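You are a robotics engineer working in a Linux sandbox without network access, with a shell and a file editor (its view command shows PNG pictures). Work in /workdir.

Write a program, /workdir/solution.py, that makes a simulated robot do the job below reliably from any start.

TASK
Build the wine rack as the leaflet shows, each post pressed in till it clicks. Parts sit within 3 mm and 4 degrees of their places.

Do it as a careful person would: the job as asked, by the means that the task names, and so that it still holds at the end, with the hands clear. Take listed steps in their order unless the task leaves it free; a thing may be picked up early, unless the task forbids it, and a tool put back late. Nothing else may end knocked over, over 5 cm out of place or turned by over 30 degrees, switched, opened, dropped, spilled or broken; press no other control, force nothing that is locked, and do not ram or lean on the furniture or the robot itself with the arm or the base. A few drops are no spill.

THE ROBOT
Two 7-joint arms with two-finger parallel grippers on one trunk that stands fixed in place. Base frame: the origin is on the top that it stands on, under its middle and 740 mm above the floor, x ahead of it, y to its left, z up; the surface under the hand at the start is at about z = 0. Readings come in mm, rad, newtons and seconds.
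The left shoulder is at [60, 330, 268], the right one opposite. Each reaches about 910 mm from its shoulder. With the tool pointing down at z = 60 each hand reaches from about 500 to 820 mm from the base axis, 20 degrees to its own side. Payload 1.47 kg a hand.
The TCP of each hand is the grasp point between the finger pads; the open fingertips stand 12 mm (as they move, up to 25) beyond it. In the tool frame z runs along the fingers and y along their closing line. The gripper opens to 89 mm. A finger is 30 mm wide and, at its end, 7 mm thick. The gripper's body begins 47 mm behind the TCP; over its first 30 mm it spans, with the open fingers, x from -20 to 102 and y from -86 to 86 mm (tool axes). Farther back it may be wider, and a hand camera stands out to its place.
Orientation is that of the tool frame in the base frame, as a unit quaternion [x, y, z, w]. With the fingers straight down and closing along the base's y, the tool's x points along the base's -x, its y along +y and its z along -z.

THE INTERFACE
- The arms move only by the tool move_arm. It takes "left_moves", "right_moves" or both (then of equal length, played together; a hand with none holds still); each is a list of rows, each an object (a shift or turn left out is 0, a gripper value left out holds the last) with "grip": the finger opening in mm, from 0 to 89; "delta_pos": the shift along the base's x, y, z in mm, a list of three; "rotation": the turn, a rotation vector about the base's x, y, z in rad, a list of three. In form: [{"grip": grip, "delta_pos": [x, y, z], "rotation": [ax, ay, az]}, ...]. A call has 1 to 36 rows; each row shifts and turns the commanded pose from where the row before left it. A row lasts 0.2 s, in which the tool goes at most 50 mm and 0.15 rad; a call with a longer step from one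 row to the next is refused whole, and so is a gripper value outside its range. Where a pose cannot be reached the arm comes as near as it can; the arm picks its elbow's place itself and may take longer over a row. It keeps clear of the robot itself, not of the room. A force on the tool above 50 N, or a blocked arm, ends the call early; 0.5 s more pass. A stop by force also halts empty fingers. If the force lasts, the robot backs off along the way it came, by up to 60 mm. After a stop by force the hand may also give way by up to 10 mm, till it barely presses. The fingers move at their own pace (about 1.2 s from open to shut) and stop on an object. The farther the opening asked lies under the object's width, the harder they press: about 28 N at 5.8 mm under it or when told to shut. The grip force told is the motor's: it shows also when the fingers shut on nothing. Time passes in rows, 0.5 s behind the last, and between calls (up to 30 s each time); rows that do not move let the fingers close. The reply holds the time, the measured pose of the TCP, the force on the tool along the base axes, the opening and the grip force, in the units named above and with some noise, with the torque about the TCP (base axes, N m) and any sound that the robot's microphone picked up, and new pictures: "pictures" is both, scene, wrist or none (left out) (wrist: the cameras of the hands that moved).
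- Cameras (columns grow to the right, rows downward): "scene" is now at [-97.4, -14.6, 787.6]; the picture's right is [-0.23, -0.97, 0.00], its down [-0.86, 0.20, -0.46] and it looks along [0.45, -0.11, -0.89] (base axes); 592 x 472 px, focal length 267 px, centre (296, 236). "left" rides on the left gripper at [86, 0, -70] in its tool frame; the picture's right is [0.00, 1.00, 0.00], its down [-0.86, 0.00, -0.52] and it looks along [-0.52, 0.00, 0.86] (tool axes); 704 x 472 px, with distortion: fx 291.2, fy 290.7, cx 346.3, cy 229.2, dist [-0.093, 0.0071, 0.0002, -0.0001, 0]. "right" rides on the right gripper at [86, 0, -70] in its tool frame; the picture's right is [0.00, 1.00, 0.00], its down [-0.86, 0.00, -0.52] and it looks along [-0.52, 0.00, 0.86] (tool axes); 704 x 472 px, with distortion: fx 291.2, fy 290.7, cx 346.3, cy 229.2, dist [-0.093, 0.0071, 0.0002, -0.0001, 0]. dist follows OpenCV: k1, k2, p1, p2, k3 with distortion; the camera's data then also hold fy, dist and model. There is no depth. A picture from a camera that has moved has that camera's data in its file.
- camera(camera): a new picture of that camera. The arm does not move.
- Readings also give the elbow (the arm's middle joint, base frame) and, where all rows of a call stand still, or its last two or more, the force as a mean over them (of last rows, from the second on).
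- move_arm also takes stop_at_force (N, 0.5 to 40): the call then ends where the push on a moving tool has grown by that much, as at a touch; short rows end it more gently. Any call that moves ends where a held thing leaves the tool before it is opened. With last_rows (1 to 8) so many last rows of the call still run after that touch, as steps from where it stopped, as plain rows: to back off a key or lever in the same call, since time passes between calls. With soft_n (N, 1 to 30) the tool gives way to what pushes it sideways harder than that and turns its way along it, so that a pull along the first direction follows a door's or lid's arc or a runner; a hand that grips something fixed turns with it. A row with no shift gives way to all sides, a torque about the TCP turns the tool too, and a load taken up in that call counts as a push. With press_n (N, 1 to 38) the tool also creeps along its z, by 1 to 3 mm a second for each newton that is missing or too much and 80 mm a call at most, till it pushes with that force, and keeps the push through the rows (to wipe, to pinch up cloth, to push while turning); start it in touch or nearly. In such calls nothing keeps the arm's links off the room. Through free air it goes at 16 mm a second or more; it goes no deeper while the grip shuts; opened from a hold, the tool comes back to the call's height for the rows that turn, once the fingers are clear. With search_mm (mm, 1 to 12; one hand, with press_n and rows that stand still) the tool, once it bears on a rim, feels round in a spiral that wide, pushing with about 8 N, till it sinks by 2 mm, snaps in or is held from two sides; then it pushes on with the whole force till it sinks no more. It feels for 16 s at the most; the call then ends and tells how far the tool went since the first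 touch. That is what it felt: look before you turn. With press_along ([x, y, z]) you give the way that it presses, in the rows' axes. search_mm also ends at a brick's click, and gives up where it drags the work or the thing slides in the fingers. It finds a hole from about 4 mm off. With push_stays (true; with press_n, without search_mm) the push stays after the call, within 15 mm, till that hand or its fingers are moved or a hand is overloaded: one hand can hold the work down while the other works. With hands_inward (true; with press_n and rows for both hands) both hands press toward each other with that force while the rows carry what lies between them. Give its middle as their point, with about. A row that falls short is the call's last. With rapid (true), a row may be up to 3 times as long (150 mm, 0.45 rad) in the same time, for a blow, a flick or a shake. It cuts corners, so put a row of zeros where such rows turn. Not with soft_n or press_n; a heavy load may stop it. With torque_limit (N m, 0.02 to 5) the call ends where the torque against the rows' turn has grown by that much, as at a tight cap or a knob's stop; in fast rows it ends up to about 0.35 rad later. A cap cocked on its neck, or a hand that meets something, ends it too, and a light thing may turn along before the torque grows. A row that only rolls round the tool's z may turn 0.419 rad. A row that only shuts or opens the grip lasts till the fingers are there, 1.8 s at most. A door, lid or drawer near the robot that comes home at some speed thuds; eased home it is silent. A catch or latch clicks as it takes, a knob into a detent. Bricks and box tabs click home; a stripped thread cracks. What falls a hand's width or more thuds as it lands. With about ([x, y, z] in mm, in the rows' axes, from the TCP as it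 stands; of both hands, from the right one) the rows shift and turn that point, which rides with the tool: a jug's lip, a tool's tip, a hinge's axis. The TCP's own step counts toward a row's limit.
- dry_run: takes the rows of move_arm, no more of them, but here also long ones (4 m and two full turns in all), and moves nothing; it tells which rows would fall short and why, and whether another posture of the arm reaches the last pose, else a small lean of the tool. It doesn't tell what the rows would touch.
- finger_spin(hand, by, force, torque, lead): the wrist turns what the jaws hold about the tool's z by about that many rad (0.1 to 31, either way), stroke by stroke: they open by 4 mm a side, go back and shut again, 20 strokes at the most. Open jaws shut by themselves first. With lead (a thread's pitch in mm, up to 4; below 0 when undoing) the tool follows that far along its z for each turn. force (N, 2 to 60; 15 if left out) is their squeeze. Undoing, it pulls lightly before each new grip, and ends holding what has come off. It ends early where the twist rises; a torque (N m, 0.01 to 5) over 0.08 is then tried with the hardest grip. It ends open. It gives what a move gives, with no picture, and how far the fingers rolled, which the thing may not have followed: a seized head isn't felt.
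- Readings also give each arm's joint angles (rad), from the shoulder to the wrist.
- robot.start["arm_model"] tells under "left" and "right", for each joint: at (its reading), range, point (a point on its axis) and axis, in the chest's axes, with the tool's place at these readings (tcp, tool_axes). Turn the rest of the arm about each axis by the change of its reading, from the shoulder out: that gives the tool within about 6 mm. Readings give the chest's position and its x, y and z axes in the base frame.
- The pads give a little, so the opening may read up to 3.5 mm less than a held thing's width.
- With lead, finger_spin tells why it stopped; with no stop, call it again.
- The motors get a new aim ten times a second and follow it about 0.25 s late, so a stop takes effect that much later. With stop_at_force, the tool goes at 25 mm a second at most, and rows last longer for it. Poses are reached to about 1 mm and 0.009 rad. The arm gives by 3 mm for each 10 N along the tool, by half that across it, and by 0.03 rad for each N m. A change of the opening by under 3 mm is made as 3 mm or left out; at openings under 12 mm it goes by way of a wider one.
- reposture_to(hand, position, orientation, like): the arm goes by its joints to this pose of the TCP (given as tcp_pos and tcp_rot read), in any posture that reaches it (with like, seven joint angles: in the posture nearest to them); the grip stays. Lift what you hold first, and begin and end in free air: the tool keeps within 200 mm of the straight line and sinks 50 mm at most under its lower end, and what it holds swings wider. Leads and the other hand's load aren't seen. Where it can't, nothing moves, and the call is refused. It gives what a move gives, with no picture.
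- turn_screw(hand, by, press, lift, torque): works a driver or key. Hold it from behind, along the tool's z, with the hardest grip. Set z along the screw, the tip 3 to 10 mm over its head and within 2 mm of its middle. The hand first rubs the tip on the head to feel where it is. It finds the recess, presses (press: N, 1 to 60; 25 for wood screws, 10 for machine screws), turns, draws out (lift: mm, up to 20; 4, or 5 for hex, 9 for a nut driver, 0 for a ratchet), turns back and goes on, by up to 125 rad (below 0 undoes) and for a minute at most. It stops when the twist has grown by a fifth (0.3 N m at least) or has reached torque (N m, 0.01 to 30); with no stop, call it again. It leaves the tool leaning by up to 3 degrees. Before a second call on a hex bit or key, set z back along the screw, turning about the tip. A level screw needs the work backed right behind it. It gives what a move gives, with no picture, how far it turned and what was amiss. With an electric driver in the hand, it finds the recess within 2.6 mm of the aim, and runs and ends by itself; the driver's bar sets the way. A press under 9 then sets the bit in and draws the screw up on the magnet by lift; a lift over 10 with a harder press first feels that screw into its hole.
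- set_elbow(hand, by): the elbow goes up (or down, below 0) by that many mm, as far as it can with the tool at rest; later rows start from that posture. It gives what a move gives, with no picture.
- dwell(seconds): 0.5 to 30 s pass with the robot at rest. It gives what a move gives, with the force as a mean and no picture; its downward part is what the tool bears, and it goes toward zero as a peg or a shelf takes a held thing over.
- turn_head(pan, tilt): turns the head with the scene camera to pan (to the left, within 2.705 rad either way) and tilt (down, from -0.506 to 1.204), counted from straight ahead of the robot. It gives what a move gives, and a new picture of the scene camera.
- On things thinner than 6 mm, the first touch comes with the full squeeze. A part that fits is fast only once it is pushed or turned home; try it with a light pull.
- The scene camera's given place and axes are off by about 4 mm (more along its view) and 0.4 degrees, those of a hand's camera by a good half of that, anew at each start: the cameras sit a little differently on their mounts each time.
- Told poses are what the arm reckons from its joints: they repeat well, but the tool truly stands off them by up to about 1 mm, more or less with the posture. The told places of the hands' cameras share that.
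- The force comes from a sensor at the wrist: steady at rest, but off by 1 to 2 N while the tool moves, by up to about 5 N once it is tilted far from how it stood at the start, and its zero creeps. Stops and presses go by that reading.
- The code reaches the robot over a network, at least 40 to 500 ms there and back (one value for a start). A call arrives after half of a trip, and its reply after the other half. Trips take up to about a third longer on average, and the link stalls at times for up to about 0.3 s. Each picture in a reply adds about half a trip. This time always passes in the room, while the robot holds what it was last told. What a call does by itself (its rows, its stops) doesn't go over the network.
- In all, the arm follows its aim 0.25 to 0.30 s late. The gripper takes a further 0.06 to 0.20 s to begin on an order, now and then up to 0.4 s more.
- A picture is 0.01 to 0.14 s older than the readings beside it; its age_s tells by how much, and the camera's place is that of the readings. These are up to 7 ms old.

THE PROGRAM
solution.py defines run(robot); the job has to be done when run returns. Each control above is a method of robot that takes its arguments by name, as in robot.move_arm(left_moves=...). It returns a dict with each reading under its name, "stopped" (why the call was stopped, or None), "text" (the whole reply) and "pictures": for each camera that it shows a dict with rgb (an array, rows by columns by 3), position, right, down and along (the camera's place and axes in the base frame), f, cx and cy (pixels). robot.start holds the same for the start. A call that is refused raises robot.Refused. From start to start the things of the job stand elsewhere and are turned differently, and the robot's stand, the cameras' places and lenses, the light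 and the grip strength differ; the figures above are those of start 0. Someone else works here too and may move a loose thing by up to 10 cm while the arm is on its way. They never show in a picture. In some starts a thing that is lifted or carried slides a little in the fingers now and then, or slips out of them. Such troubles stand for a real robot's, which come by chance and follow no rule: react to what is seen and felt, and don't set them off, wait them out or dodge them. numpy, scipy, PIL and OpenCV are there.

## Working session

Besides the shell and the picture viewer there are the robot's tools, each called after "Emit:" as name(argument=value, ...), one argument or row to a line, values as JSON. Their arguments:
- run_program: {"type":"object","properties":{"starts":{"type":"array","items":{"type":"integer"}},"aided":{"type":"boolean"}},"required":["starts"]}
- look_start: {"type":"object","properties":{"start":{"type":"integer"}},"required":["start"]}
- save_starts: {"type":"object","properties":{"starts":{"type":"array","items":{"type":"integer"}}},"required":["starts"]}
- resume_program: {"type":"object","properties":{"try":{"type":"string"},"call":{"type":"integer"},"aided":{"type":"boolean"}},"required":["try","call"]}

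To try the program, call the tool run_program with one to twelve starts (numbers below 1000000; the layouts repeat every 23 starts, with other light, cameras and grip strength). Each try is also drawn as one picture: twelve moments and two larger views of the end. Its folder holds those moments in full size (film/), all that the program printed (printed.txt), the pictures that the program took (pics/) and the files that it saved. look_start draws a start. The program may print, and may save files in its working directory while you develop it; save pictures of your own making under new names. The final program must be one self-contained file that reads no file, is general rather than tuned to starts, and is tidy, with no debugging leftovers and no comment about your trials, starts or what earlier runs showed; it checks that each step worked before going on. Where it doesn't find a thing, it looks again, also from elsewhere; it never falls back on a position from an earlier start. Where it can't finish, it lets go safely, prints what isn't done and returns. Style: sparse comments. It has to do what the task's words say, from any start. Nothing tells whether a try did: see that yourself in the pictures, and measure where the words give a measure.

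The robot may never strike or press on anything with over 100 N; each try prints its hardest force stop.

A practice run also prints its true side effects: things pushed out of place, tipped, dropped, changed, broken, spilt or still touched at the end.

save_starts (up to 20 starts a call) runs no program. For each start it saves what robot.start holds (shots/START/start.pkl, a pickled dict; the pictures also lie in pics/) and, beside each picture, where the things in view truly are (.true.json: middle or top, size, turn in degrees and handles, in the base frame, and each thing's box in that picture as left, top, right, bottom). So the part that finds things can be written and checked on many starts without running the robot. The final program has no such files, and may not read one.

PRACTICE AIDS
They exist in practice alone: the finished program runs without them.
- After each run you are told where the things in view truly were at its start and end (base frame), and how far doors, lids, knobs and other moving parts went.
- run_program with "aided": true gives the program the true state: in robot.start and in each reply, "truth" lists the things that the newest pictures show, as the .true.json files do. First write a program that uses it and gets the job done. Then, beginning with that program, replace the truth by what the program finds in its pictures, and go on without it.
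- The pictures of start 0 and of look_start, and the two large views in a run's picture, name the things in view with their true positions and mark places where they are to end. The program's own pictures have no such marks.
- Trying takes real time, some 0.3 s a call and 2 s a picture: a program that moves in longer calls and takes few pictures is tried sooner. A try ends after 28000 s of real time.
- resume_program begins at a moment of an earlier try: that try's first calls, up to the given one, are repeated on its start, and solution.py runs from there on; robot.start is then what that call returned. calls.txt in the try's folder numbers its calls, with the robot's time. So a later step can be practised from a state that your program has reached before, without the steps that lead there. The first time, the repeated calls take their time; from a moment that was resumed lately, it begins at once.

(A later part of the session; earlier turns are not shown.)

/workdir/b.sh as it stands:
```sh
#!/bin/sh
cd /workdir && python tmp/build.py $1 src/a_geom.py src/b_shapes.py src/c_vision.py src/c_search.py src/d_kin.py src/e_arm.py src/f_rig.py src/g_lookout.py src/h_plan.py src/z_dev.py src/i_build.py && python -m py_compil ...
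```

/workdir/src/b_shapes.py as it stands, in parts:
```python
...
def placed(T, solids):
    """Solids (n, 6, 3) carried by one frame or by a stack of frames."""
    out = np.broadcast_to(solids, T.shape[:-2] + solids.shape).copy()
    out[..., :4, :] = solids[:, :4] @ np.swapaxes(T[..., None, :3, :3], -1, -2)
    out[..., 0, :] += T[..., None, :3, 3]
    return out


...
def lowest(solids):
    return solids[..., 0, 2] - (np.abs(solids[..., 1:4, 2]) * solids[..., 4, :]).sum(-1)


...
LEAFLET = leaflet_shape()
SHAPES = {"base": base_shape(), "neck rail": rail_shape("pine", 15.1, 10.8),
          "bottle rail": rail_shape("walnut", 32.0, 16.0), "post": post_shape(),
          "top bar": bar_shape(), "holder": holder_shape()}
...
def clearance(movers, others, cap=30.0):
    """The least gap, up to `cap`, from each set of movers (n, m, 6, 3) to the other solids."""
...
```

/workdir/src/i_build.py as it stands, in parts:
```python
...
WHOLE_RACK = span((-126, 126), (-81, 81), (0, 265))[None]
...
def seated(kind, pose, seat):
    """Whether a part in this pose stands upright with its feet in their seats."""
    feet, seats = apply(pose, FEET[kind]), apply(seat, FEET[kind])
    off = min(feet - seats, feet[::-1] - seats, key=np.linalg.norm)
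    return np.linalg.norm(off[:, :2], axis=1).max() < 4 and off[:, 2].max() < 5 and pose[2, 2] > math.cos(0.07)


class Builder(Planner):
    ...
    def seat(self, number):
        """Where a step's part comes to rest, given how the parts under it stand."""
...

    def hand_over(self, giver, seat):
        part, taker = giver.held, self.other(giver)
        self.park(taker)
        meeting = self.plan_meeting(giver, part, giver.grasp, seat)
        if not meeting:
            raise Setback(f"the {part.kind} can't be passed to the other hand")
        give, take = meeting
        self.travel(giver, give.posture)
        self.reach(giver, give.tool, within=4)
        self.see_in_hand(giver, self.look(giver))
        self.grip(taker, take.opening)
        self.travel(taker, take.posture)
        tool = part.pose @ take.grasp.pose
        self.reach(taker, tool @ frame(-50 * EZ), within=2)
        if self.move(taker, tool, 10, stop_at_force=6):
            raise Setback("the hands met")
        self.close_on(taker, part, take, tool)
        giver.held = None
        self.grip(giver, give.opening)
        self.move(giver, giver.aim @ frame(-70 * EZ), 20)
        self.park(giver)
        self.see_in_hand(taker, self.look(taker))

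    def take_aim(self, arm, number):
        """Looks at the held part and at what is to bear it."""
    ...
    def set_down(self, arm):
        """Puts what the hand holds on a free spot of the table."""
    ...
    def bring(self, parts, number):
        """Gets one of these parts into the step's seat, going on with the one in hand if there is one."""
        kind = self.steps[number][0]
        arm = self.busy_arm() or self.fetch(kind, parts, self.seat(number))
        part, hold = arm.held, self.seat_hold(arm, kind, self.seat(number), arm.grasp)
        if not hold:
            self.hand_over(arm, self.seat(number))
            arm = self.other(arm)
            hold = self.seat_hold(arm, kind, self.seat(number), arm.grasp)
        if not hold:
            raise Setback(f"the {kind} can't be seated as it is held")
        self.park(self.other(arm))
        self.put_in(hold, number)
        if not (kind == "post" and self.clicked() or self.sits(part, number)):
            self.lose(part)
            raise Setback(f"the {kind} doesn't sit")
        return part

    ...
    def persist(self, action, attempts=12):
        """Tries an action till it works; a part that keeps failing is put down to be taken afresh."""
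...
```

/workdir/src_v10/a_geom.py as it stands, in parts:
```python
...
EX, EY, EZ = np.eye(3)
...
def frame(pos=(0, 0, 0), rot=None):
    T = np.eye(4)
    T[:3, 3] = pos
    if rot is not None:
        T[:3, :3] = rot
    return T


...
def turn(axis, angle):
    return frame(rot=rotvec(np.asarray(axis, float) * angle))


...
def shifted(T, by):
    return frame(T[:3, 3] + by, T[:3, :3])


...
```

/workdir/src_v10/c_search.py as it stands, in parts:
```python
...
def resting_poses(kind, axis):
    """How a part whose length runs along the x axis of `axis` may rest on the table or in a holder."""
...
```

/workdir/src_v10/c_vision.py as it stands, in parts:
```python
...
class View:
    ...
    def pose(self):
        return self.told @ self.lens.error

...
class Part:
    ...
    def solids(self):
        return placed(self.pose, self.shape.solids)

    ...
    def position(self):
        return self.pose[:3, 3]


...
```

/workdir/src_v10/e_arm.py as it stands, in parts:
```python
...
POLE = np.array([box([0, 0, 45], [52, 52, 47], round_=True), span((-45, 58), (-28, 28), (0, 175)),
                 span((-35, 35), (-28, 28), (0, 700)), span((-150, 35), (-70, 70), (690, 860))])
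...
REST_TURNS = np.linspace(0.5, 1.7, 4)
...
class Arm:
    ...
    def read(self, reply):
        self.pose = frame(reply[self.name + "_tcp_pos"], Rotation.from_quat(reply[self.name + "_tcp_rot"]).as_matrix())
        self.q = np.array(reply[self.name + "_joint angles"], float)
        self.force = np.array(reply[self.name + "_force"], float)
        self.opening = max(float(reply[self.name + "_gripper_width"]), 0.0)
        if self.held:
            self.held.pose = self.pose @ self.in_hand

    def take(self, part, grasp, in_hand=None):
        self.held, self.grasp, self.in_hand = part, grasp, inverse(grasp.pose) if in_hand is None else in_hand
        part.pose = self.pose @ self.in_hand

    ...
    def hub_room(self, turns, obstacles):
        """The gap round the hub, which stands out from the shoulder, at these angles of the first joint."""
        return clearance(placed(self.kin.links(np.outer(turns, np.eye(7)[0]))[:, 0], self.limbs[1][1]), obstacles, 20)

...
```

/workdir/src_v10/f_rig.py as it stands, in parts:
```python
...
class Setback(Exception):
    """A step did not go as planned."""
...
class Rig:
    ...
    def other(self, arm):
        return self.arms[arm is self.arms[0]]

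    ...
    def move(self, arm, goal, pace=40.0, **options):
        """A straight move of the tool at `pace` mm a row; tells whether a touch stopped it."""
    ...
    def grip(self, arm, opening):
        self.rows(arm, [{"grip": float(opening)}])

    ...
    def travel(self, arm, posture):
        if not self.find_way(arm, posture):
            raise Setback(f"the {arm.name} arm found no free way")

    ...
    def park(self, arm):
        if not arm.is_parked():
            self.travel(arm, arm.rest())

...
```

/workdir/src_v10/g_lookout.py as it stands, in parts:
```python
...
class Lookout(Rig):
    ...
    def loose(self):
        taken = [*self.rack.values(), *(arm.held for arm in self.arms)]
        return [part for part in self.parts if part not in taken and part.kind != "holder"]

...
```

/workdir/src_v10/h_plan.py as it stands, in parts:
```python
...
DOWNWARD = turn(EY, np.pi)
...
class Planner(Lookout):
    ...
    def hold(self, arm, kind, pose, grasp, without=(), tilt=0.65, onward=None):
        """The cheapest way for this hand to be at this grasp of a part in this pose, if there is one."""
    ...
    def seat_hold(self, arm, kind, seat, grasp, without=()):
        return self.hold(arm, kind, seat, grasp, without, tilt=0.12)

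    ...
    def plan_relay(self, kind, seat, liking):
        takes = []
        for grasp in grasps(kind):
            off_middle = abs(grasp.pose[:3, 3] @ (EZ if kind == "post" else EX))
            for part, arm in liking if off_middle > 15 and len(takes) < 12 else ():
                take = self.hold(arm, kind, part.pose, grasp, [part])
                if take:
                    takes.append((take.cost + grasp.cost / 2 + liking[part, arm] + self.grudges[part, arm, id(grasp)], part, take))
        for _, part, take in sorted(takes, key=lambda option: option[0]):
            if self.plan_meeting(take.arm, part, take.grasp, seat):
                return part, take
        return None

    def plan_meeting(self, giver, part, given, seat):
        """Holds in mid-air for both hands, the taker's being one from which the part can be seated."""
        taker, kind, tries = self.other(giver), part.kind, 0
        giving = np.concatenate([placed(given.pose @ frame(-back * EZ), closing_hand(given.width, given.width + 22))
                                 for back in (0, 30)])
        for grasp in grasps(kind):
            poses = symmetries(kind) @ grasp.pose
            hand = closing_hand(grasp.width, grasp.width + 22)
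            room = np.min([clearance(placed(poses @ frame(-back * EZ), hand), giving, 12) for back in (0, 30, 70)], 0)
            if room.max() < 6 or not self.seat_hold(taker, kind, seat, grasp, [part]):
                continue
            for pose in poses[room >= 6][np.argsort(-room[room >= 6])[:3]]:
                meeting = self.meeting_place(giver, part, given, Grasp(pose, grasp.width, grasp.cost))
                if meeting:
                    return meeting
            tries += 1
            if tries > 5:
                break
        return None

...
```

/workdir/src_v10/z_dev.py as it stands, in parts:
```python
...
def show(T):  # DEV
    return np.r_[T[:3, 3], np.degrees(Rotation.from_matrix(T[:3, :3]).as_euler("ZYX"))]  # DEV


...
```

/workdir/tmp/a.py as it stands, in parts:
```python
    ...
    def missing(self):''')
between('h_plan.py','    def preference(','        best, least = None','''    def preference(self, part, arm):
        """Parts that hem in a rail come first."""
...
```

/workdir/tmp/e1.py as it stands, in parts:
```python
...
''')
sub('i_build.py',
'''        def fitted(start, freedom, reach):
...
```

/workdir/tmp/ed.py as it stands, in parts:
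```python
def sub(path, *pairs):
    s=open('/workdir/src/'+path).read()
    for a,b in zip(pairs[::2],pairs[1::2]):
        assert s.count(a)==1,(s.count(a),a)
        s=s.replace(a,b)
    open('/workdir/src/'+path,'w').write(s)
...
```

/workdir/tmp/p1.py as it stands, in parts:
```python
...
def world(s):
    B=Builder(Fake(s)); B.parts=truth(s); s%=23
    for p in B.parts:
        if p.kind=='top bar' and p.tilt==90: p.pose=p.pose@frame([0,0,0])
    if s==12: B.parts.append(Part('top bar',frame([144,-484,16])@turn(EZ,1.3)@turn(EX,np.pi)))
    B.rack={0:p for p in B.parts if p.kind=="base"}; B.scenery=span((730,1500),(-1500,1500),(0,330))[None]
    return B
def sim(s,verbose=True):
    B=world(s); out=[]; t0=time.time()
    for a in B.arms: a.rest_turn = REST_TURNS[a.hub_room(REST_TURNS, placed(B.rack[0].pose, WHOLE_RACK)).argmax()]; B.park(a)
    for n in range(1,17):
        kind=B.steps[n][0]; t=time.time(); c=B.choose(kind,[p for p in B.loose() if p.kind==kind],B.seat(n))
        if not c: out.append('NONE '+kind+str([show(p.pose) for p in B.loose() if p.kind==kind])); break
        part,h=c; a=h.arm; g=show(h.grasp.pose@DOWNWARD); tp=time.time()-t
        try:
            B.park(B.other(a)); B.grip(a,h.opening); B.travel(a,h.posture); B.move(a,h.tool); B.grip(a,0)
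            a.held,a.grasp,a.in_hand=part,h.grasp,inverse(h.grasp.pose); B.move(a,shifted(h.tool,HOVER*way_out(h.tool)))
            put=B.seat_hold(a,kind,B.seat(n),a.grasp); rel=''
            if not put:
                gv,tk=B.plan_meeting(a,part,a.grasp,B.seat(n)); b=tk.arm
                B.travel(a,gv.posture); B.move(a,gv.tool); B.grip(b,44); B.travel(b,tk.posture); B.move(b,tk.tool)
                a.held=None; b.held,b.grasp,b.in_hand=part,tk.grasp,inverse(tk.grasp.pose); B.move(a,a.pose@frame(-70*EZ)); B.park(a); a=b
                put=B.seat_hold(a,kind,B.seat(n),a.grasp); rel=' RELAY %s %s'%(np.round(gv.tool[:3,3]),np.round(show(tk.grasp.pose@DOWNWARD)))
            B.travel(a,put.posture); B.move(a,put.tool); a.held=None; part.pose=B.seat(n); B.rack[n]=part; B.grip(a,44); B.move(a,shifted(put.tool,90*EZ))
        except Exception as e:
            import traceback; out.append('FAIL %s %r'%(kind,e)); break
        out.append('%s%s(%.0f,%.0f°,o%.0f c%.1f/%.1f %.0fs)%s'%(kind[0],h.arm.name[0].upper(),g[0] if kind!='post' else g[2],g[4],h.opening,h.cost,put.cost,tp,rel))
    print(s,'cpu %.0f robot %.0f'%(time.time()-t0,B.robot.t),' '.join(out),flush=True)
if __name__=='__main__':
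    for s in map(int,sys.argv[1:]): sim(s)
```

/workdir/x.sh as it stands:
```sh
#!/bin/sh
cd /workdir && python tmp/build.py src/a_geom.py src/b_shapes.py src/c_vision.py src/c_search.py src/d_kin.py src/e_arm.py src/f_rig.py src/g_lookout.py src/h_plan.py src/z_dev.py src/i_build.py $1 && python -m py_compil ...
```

```bash
cd /workdir/tmp; cat > p7.py <<'EOF'
import os; os.environ['OMP_NUM_THREADS']=os.environ['OPENBLAS_NUM_THREADS']='1'
import p1; from p1 import *
import builtins
VERB[0]=False
class Dry(Builder):
    def look(s,arm): return None
    def see_in_hand(s,arm,view): pass
    def check_surroundings(s,part,view): pass
    def take_aim(s,arm,n): pass
    def sits(s,part,n): return True
    def clicked(s): return True
    def search(s): s.parts+=s.lost; s.lost=[]; s.clues=[]
    def close_on(s,arm,part,hold,tool):
        s.grip(arm,0); e=s.noise.normal(size=3)*[.4,.4,.002]
        arm.take(part,hold.grasp._replace(pose=hold.grasp.pose@frame([e[0],0,e[1]])@turn(EY,e[2])))
        s.log.append('grip'+arm.name[0].upper()+str(show(hold.grasp.pose@DOWNWARD)[[0,4,5]].round().astype(int)).replace('  ',' '))
    def put_in(s,hold,n):
        a=hold.arm; p=a.held; s.travel(a,hold.posture); s.move(a,hold.tool); Builder.let_go(s,a,hold.opening); p.pose=s.seat(n)
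    def press_on(s,*a): pass
    def drag(s,part,hold,way): part.pose=shifted(part.pose,way); s.log.append('drag')
    def let_go(s,arm,opening):
        p=arm.held; Builder.let_go(s,arm,opening); p.pose=shifted(p.pose,-lowest(p.solids).min()*EZ); s.log.append('down')
p1.Builder=Dry
def case(seed,kind):
    rng=np.random.default_rng(seed); B=world(seed%23); B.noise=rng; B.log=[]; B.random=np.random.default_rng(seed)
    for p in B.parts: p.first_seen=p.position
    mid=np.mean([p.position[1] for p in B.parts if p.kind=='holder']); B.table=np.array([[-60,mid-700],[700,mid+700]])
    for a in B.arms: a.rest_turn = REST_TURNS[a.hub_room(REST_TURNS, placed(B.rack[0].pose, WHOLE_RACK)).argmax()]; B.park(a)
    last={'top bar':16,'post':12,'neck rail':13,'bottle rail':14}[kind]
    if B.steps[last][0]!=kind: last=27-last
    for n in range(1,last):
        p=next(p for p in B.loose() if p.kind==B.steps[n][0]); p.pose=B.seat(n); B.rack[n]=p
    p=next(p for p in B.loose() if p.kind==kind); others=np.concatenate([B.solids([p]),POLE,B.scenery]+[a.column for a in B.arms])
    while True:
        T=resting_poses(kind,frame([rng.uniform(150,520),mid+rng.uniform(-580,580),0])@turn(EZ,rng.uniform(0,6.28))); T=T[rng.integers(len(T))]
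        if clearance(placed(T,p.shape.solids)[None],others)[0]>15 and T[2,2]<.9: break
    p.pose=T; t=time.time()
    i_build.print=lambda w:B.log.append('['+w[9:-1]+']')
    try: tr=B.persist(B.advance)
    except AssertionError: tr='assert'
    print(seed,kind,'FAIL' if tr else 'ok',T[:2,3].round(),'rack',B.rack[0].position[:2].round(),'cpu %.0f'%(time.time()-t),' '.join(B.log),flush=True)
    return B
if __name__=='__main__':
    for seed in eval(sys.argv[2]): case(seed,sys.argv[1])
EOF
(timeout 560 python p7.py "top bar" "range(0,60)" > p7a.txt 2>&1 &) ; timeout 560 python p7.py "top bar" "range(60,120)" > p7b.txt 2>&1; sleep 3; cat p7a.txt p7b.txt | wc -l; cat p7a.txt p7b.txt | grep "\[the\|\[no\|FAIL\|Error" | cut -c1-420; tail -3 p7a.txt | cut -c1-300
```

```text
119
24 top bar ok [182. 341.] rack [234.  81.] cpu 18 gripL[-45  0 180] [the left arm found no free way] gripR[0 0 0]
26 top bar ok [276. 603.] rack [261. 117.] cpu 18 [the left arm found no free way] gripL[25 0 90] gripR[-25  0  0]
56 top bar ok [ 418. -457.] rack [389. 255.] cpu 5 gripR[ 25  0 -90] gripL[-25  0  0]
57 top bar ok [441. 699.] rack [405. 136.] cpu 7 gripL[25 0 90] gripR[-25 30  0]
58 top bar ok [198. -15.] rack [462.   7.] cpu 6 gripR[25 0 90] gripL[-25  0  0]
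```

```bash
cd /workdir/tmp; sed -i 's/^    for p in B.parts: p.first_seen=p.position/    B.rack[0].pose=B.rack[0].pose@turn(EZ,np.pi*((seed\/\/23)%2))\n&/' p7.py
(timeout 560 python p7.py "top bar" "range(15,15+23*40,23)" > p7a.txt 2>&1 &) ; timeout 560 python p7.py "top bar" "[*range(23,46),*range(69,92),*range(115,138)]" > p7b.txt 2>&1; sleep 3; cat p7a.txt p7b.txt | wc -l; cat p7a.txt p7b.txt | grep "\[the\|\[no\|FAIL\|Error" | cut -c1-420; grep "gripL.*gripR" p7a.txt | cut -c1-200
```

```text
109
130 top bar ok [337. 359.] rack [347. 174.] cpu 16 drag [the top bar lay too near the rack] gripL[ 25 30 180] gripR[-25  0  0]
567 top bar FAIL [270. 674.] rack [347. 174.] cpu 20 gripL[25 0 90] gripR[-25 30  0]
24 top bar FAIL [182. 341.] rack [234.  81.] cpu 86 [no top bar can be reached] [no top bar can be reached] [no top bar can be reached] [no top bar can be reached] [no top bar can be reached] [no top bar can be reached] [no top bar can be reached] [no top bar can be reached] [no top bar can be reached] [no top bar can be reached] [no top bar can be reached] [no top bar can be reached]
26 top bar ok [276. 603.] rack [261. 117.] cpu 17 [the left arm found no free way] gripL[25 0 90] gripR[-25  0  0]
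130 top bar ok [337. 359.] rack [347. 174.] cpu 15 drag [the top bar lay too near the rack] gripL[ 25 30 180] gripR[-25  0  0]
61 top bar ok [310. 680.] rack [347. 174.] cpu 19 gripL[ 25  0 -90] gripR[-25 30  0]
130 top bar ok [337. 359.] rack [347. 174.] cpu 16 drag [the top bar lay too near the rack] gripL[ 25 30 180] gripR[-25  0  0]
153 top bar ok [365. 598.] rack [347. 174.] cpu 8 gripL[-25  0 180] gripR[25 30 0]
245 top bar ok [327. 685.] rack [347. 174.] cpu 7 gripL[-25  0 180] gripR[25 30 0]
291 top bar ok [221.  89.] rack [347. 174.] cpu 8 gripL[-45 30 180] gripR[25 30 0]
314 top bar ok [484. 357.] rack [347. 174.] cpu 6 gripL[ 25  0 -90] gripR[-25  0  0]
337 top bar ok [ 161. -132.] rack [347. 174.] cpu 7 gripL[ 25  0 180] gripR[-25 30  0]
360 top bar ok [493. 556.] rack [347. 174.] cpu 7 gripL[-25  0 180] gripR[25 0 0]
406 top bar ok [515. 371.] rack [347. 174.] cpu 7 gripL[-25 15 180] gripR[25 0 0]
498 top bar ok [ 194. -100.] rack [347. 174.] cpu 6 gripL[ 25  0 -90] gripR[-25  0  0]
544 top bar ok [448. 486.] rack [347. 174.] cpu 6 gripL[25 0 90] gripR[-25  0  0]
567 top bar FAIL [270. 674.] rack [347. 174.] cpu 20 gripL[25 0 90] gripR[-25 30  0]
590 top bar ok [481. 341.] rack [347. 174.] cpu 7 gripL[ 25 -15 180] gripR[-25  0  0]
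613 top bar ok [465. 453.] rack [347. 174.] cpu 15 gripL[25 0 90] gripR[-25 30  0]
636 top bar ok [197. 685.] rack [347. 174.] cpu 7 gripL[-25  0 180] gripR[25 0 0]
682 top bar ok [175. 655.] rack [347. 174.] cpu 6 gripL[-25  0 -90] gripR[25 0 0]
728 top bar ok [491. 650.] rack [347. 174.] cpu 6 gripL[-25  0 90] gripR[25 0 0]
774 top bar ok [468. 449.] rack [347. 174.] cpu 6 gripL[ 25  0 -90] gripR[-25  0  0]
797 top bar ok [512. 264.] rack [347. 174.] cpu 9 gripL[ 25  0 -90] gripR[-25 30  0]
```

```bash
cd /workdir/tmp; python - <<'EOF'
from ed import *
sub('h_plan.py',
'''        for _, part, take in sorted(takes, key=lambda option: option[0]):
            if self.plan_meeting(take.arm, part, take.grasp, seat):
''','''        for and_back, (_, part, take) in itertools.product((False, True), sorted(takes, key=lambda option: option[0])):
            if self.plan_meeting(take.arm, part, take.grasp, seat, and_back):
''',
'''    def plan_meeting(self, giver, part, given, seat):
        """Holds in mid-air for both hands, the taker's being one from which the part can be seated."""
''','''    def plan_meeting(self, giver, part, given, seat, and_back=False):
        """Holds in mid-air for both hands. The taker is to seat the part, or only to right it and pass it back."""
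''',
'''not self.seat_hold(taker, kind, seat, grasp, [part]):''','''not self.seat_hold(giver if and_back else taker, kind, seat, grasp, [part]):''')
sub('i_build.py',
'''        meeting = self.plan_meeting(giver, part, giver.grasp, seat)
''','''        meeting = self.plan_meeting(giver, part, giver.grasp, seat) or self.plan_meeting(giver, part, giver.grasp, seat, and_back=True)
''',
'''        if not hold:
            self.hand_over(arm, self.seat(number))
            arm = self.other(arm)
            hold = self.seat_hold(arm, kind, self.seat(number), arm.grasp)
''','''        for _ in self.arms:
            if not hold:
                self.hand_over(arm, self.seat(number))
                arm = self.other(arm)
                hold = self.seat_hold(arm, kind, self.seat(number), arm.grasp)
''')
EOF
cat > p8.py <<'EOF'
from p7 import *
import p7
sh=Dry.seat_hold
def only_near(s,arm,kind,seat,grasp,without=()):
    return sh(s,arm,kind,seat,grasp,without) if arm.side*s.rack[0].position[1]>0 else None
Dry.seat_hold=only_near
for seed in eval(sys.argv[2]): case(seed,sys.argv[1])
EOF
(timeout 500 python p8.py "top bar" "range(0,23)" > p7a.txt 2>&1 &) ; timeout 200 python p7.py "top bar" "[24,567]" > p7b.txt 2>&1; timeout 300 python p8.py "neck rail" "range(0,23)" >> p7b.txt 2>&1; sleep 60; cat p7a.txt p7b.txt | cut -c1-330 | grep "grip.*grip\|FAIL\|Err"
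```

```text
0 top bar ok [196.   8.] rack [ 338. -184.] cpu 6 gripL[-25  0 180] gripR[25 0 0]
1 top bar ok [411. 107.] rack [234.  81.] cpu 3 gripR[25 0 90] gripL[-25  0  0]
2 top bar ok [ 247. -324.] rack [238. -95.] cpu 18 gripR[-25 15 180] gripL[25 0 0] [the top bar can't be passed to the other hand] [the top bar can't be passed to the other hand] [the top bar can't be passed to the other hand] down gripR[0 0 0]
3 top bar ok [186. -11.] rack [261. 117.] cpu 4 gripR[25 0 90] gripL[-25  0  0]
4 top bar FAIL [504. 347.] rack [338. 130.] cpu 16 gripL[25 0 90] gripR[-25  0  0] [the top bar can't be passed to the other hand] [the top bar can't be passed to the other hand] [the top bar can't be passed to the other hand]
5 top bar ok [170. -75.] rack [280.  85.] cpu 6 gripR[ 25 15 180] gripL[-25  0  0]
6 top bar ok [ 354. -117.] rack [471. 110.] cpu 3 gripR[ 25  0 -90] gripL[-25  0  0]
7 top bar ok [ 253. -324.] rack [206. -84.] cpu 18 gripR[-25 15 180] gripL[25 0 0] [the top bar can't be passed to the other hand] [the top bar can't be passed to the other hand] [the top bar can't be passed to the other hand] down gripR[0 0 0]
8 top bar ok [277. 728.] rack [296. 175.] cpu 23 gripL[-25  0 90] gripR[25 0 0] [the top bar can't be passed to the other hand] [the top bar can't be passed to the other hand] [the top bar can't be passed to the other hand] down gripR[-25  0  0] gripL[ 25 -45  0]
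9 top bar ok [ 468. -282.] rack [257. -35.] cpu 17 gripR[-25  0 -90] gripL[25 0 0] [the top bar can't be passed to the other hand] [the top bar can't be passed to the other hand] [the top bar can't be passed to the other hand] down gripR[0 0 0]
10 top bar ok [ 498. -232.] rack [389. 255.] cpu 3 gripR[25 0 90] gripL[-25  0  0]
11 top bar ok [193. 165.] rack [405. 136.] cpu 4 gripR[ 25  0 -90] gripL[-25  0  0]
12 top bar ok [500. 450.] rack [462.   7.] cpu 21 gripL[ 25  0 180] gripR[-25  0  0] [the top bar can't be passed to the other hand] [the top bar can't be passed to the other hand] [the top bar can't be passed to the other hand] down gripL[-25  0  0]
13 top bar ok [179. 478.] rack [426. -10.] cpu 5 gripL[-25 15 180] gripR[25 0 0]
14 top bar ok [457. -51.] rack [339. 108.] cpu 5 gripR[ 25 -15 180] gripL[-25  0  0]
15 top bar ok [443. -57.] rack [347. 174.] cpu 4 gripR[ 25  0 -90] gripL[-25  0  0]
16 top bar ok [ 380. -495.] rack [347.  60.] cpu 5 gripR[-25  0 180] gripL[25 0 0]
17 top bar ok [377. 427.] rack [290. 167.] cpu 25 gripL[-25  0 -90] gripR[25 0 0] [the top bar can't be passed to the other hand] [the top bar can't be passed to the other hand] [the top bar can't be passed to the other hand] down gripR[-25  0  0] gripL[ 25 -45  0]
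18 top bar ok [298. 112.] rack [ 299. -133.] cpu 9 gripL[-45  0 180] gripR[0 0 0]
19 top bar ok [417. 206.] rack [309.  63.] cpu 22 gripL[25 0 90] gripR[-25  0  0] [the top bar can't be passed to the other hand] [the top bar can't be passed to the other hand] [the top bar can't be passed to the other hand] down gripL[ 0 -30  0]
20 top bar ok [517. 192.] rack [293. -19.] cpu 3 gripL[25 0 90] gripR[-25  0  0]
21 top bar ok [198. 388.] rack [ 390. -133.] cpu 5 gripL[-25  0 -90] gripR[25 0 0]
22 top bar ok [314. 672.] rack [246.  50.] cpu 24 gripL[-25  0 -90] gripR[25 0 0] [the top bar can't be passed to the other hand] [the top bar can't be passed to the other hand] [the top bar can't be passed to the other hand] down gripR[-25  0  0] gripL[ 25 -45  0]
24 top bar FAIL [182. 341.] rack [234.  81.] cpu 79 [no top bar can be reached] [no top bar can be reached] [no top bar can be reached] [no top bar can be reached] [no top bar can be reached] [no top bar can be reached] [no top bar can be reached] [no top bar can be reached] [no top bar can be reached] [no top bar can be reached
567 top bar FAIL [270. 674.] rack [347. 174.] cpu 20 gripL[25 0 90] gripR[-25 30  0]
0 neck rail ok [196.   8.] rack [ 338. -184.] cpu 4 gripL[-25  0 180] gripR[25 0 0]
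1 neck rail ok [418. 108.] rack [234.  81.] cpu 3 gripR[-25  0 90] gripL[25 0 0]
2 neck rail ok [ 170. -351.] rack [238. -95.] cpu 9 gripR[-55  0 180] gripL[0 0 0] gripR[ 55 -45  0]
3 neck rail ok [ 408. -180.] rack [261. 117.] cpu 3 gripR[-25  0 -90] gripL[25 0 0]
4 neck rail ok [497. 255.] rack [338. 130.] cpu 7 gripR[ 25  0 -90] gripL[-25  0  0]
5 neck rail ok [ 400. -449.] rack [280.  85.] cpu 3 gripR[ 25  0 180] gripL[-25  0  0]
6 neck rail ok [ 349. -122.] rack [471. 110.] cpu 2 gripR[ 25  0 -90] gripL[-25  0  0]
7 neck rail ok [ 452. -180.] rack [206. -84.] cpu 3 gripL[-25  0 180] gripR[25 0 0]
8 neck rail ok [374. 330.] rack [296. 175.] cpu 11 gripL[ 25  0 -90] gripR[-25  0  0] gripL[-90 -45  0]
9 neck rail ok [ 174. -613.] rack [257. -35.] cpu 12 gripR[-25  0 180] gripL[25 0 0] gripR[-90 -45  0]
10 neck rail ok [362. -37.] rack [389. 255.] cpu 6 gripR[-25  0 180] gripL[25 0 0]
11 neck rail ok [198. 680.] rack [405. 136.] cpu 12 gripL[ 25  0 -90] gripR[-25  0  0] gripL[-90 -45  0]
12 neck rail ok [500. 450.] rack [462.   7.] cpu 13 gripL[ 25  0 180] gripR[-25  0  0] gripL[-90 -45  0]
13 neck rail ok [ 517. -585.] rack [426. -10.] cpu 12 gripR[25 0 90] gripL[-25  0  0] gripR[-90 -45  0]
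14 neck rail ok [457. -51.] rack [339. 108.] cpu 3 gripR[ 25 -15 180] gripL[-25  0  0]
15 neck rail ok [ 483. -367.] rack [347. 174.] cpu 3 gripR[25 0 90] gripL[-25  0  0]
16 neck rail ok [516. 333.] rack [347.  60.] cpu 12 gripL[-25  0 90] gripR[25 0 0] gripL[-90 -45  0]
17 neck rail ok [452.  45.] rack [290. 167.] cpu 3 gripR[25 0 90] gripL[-25  0  0]
18 neck rail ok [498. 372.] rack [ 299. -133.] cpu 3 gripL[ 25  0 -90] gripR[-25  0  0]
19 neck rail ok [414. 199.] rack [309.  63.] cpu 4 gripR[-55  0 -90] gripL[0 0 0]
20 neck rail ok [515. 185.] rack [293. -19.] cpu 3 gripL[-25  0 90] gripR[25 0 0]
21 neck rail ok [178. -34.] rack [ 390. -133.] cpu 3 gripL[-25  0 90] gripR[25 0 0]
22 neck rail ok [191. 347.] rack [246.  50.] cpu 4 gripR[-55  0 180] gripL[0 0 0]
```

```bash
cd /workdir/tmp; python - <<'EOF'
from ed import *
sub('h_plan.py',
'for and_back, (_, part, take)','for to_right, (_, part, take)',
'take.grasp, seat, and_back):','take.grasp, seat, to_right):',
'''seat, and_back=False):
        """Holds in mid-air for both hands. The taker is to seat the part, or only to right it and pass it back."""''',
'''seat, to_right=False):
        """Holds in mid-air for both hands. The taker is to seat the part, or only to set it upright for the giver."""''',
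'giver if and_back else','giver if to_right else')
s=open('/workdir/src/h_plan.py').read().replace('to_right','only_upright'); open('/workdir/src/h_plan.py','w').write(s)
sub('i_build.py',
'''    def hand_over(self, giver, seat):
''','''    def hand_over(self, giver, seat):
        """Passes the held part to the other hand; tells whether there was a way to."""
''',
'''seat, and_back=True)
        if not meeting:
            raise Setback(f"the {part.kind} can't be passed to the other hand")
''','''seat, only_upright=True)
        if not meeting:
            return False
''',
'''        self.see_in_hand(taker, self.look(taker))
''','''        self.see_in_hand(taker, self.look(taker))
        return True
''',
'''        for _ in self.arms:
            if not hold:
                self.hand_over(arm, self.seat(number))
                arm = self.other(arm)
                hold = self.seat_hold(arm, kind, self.seat(number), arm.grasp)
        if not hold:
            raise Setback(f"the {kind} can't be seated as it is held")
''','''        if not hold and self.hand_over(arm, self.seat(number)):
            arm = self.other(arm)
            hold = self.seat_hold(arm, kind, self.seat(number), arm.grasp)
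        if not hold:
            self.set_down(arm)
            raise Setback(f"the {kind} has to be taken afresh")
''')
EOF
(timeout 500 python p8.py "top bar" "range(0,35)" > p7a.txt 2>&1 &) ; timeout 200 python p8.py "post" "range(0,23)" > p7b.txt 2>&1; timeout 300 python p8.py "neck rail" "range(0,23)" >> p7b.txt 2>&1; sleep 30; cat p7a.txt p7b.txt | wc -l;  cat p7a.txt p7b.txt | cut -c1-300 | grep "\[the\|FAIL\|Err"
```

```text
84
2 top bar ok [ 247. -324.] rack [238. -95.] cpu 14 gripR[-25 15 180] gripL[25 0 0] down [the top bar has to be taken afresh] gripR[0 0 0]
4 top bar ok [504. 347.] rack [338. 130.] cpu 19 gripL[25 0 90] gripR[-25  0  0] down [the top bar has to be taken afresh] gripR[-25  0  0] gripL[ 45 -45  0]
7 top bar ok [ 253. -324.] rack [206. -84.] cpu 14 gripR[-25 15 180] gripL[25 0 0] down [the top bar has to be taken afresh] gripR[0 0 0]
8 top bar ok [277. 728.] rack [296. 175.] cpu 14 gripL[-25  0 90] gripR[25 0 0] down [the top bar has to be taken afresh] gripL[0 0 0]
9 top bar ok [ 468. -282.] rack [257. -35.] cpu 13 gripR[-25  0 -90] gripL[25 0 0] down [the top bar has to be taken afresh] gripR[0 0 0]
12 top bar ok [500. 450.] rack [462.   7.] cpu 18 gripL[ 25  0 180] gripR[-25  0  0] down [the top bar has to be taken afresh] gripL[-25  0  0]
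17 top bar ok [377. 427.] rack [290. 167.] cpu 13 gripL[-25  0 -90] gripR[25 0 0] down [the top bar has to be taken afresh] gripL[0 0 0]
19 top bar ok [417. 206.] rack [309.  63.] cpu 15 gripL[25 0 90] gripR[-25  0  0] down [the top bar has to be taken afresh] gripL[25 0 0]
22 top bar ok [314. 672.] rack [246.  50.] cpu 20 gripL[-25  0 -90] gripR[25 0 0] down [the top bar has to be taken afresh] gripR[-25  0  0] gripL[ 25 -45  0]
24 top bar FAIL [182. 341.] rack [234.  81.] cpu 54 [no top bar can be reached] [no top bar can be reached] [no top bar can be reached] [no top bar can be reached] [no top bar can be reached] [no top bar can be reached] [no top bar can be reached] [no top bar can be reached] [no top bar can be reach
25 top bar ok [ 216. -671.] rack [238. -95.] cpu 13 gripR[-25  0 90] gripL[25 0 0] down [the top bar has to be taken afresh] gripR[0 0 0]
26 top bar ok [276. 603.] rack [261. 117.] cpu 30 [the left arm found no free way] gripL[25 0 90] gripR[-25  0  0] down [the top bar has to be taken afresh] gripL[0 0 0]
7 post FAIL [ 154. -397.] rack [206. -84.] cpu 62 [no post can be reached] [no post can be reached] [no post can be reached] [no post can be reached] [no post can be reached] [no post can be reached] [no post can be reached] [no post can be reached] [no post can be reached] [no post can be reached] 
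2 neck rail ok [ 170. -351.] rack [238. -95.] cpu 10 gripR[-55  0 180] gripL[0 0 0] down [the neck rail has to be taken afresh] gripR[0 0 0]
8 neck rail ok [374. 330.] rack [296. 175.] cpu 12 gripL[ 25  0 -90] gripR[-25  0  0] down [the neck rail has to be taken afresh] gripL[0 0 0]
9 neck rail ok [ 174. -613.] rack [257. -35.] cpu 11 gripR[-25  0 180] gripL[25 0 0] down [the neck rail has to be taken afresh] gripR[0 0 0]
11 neck rail ok [198. 680.] rack [405. 136.] cpu 11 gripL[ 25  0 -90] gripR[-25  0  0] down [the neck rail has to be taken afresh] gripL[25 0 0]
12 neck rail ok [500. 450.] rack [462.   7.] cpu 12 gripL[ 25  0 180] gripR[-25  0  0] down [the neck rail has to be taken afresh] gripL[25 0 0]
13 neck rail ok [ 517. -585.] rack [426. -10.] cpu 12 gripR[25 0 90] gripL[-25  0  0] down [the neck rail has to be taken afresh] gripR[0 0 0]
16 neck rail ok [516. 333.] rack [347.  60.] cpu 15 gripL[-25  0 90] gripR[25 0 0] down [the neck rail has to be taken afresh] gripR[25 0 0] gripL[-90 -45  0]
```

```bash
cd /workdir/tmp; export OMP_NUM_THREADS=1 OPENBLAS_NUM_THREADS=1; (timeout 570 python p1.py 0 2 4 6 8 10 12 14 16 18 20 22 > p7a.txt 2>&1 &) ; timeout 570 python p1.py 1 3 5 7 9 11 13 15 17 19 21 > p7b.txt 2>&1; cat p7a.txt p7b.txt | awk '{n=gsub(/RELAY/,"RELAY"); f=gsub(/FAIL|NONE|Error/,"&"); print $1,$2,$3,$4,$5,"relays",n,"fail",f}'
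```

```text
0 cpu 20 robot 207 relays 1 fail 0
2 cpu 16 robot 225 relays 1 fail 0
4 cpu 8 robot 188 relays 0 fail 0
6 cpu 8 robot 196 relays 0 fail 0
8 cpu 8 robot 190 relays 0 fail 0
10 cpu 9 robot 195 relays 0 fail 0
12 cpu 15 robot 218 relays 1 fail 0
14 cpu 18 robot 213 relays 1 fail 0
16 cpu 8 robot 193 relays 0 fail 0
18 cpu 9 robot 205 relays 0 fail 0
20 cpu 9 robot 197 relays 0 fail 0
22 cpu 10 robot 198 relays 0 fail 0
1 cpu 18 robot 221 relays 1 fail 0
3 cpu 16 robot 207 relays 1 fail 0
5 cpu 17 robot 206 relays 1 fail 0
7 cpu 12 robot 220 relays 0 fail 0
9 cpu 16 robot 213 relays 1 fail 0
11 cpu 7 robot 194 relays 0 fail 0
13 cpu 24 robot 231 relays 2 fail 0
15 cpu 11 robot 203 relays 0 fail 0
17 cpu 7 robot 194 relays 0 fail 0
19 cpu 11 robot 192 relays 0 fail 0
21 cpu 7 robot 199 relays 0 fail 0
```

```bash
cd /workdir; cat > tmp/x_near.py <<'EOF'
_seat_hold = Planner.seat_hold


def _only_near(s, arm, kind, seat, grasp, without=()):
    return _seat_hold(s, arm, kind, seat, grasp, without) if kind != "top bar" or arm.side * s.rack[0].position[1] > 0 else None


Planner.seat_hold = _only_near
EOF
./x.sh tmp/x_near.py
```

```text
(no output)
```

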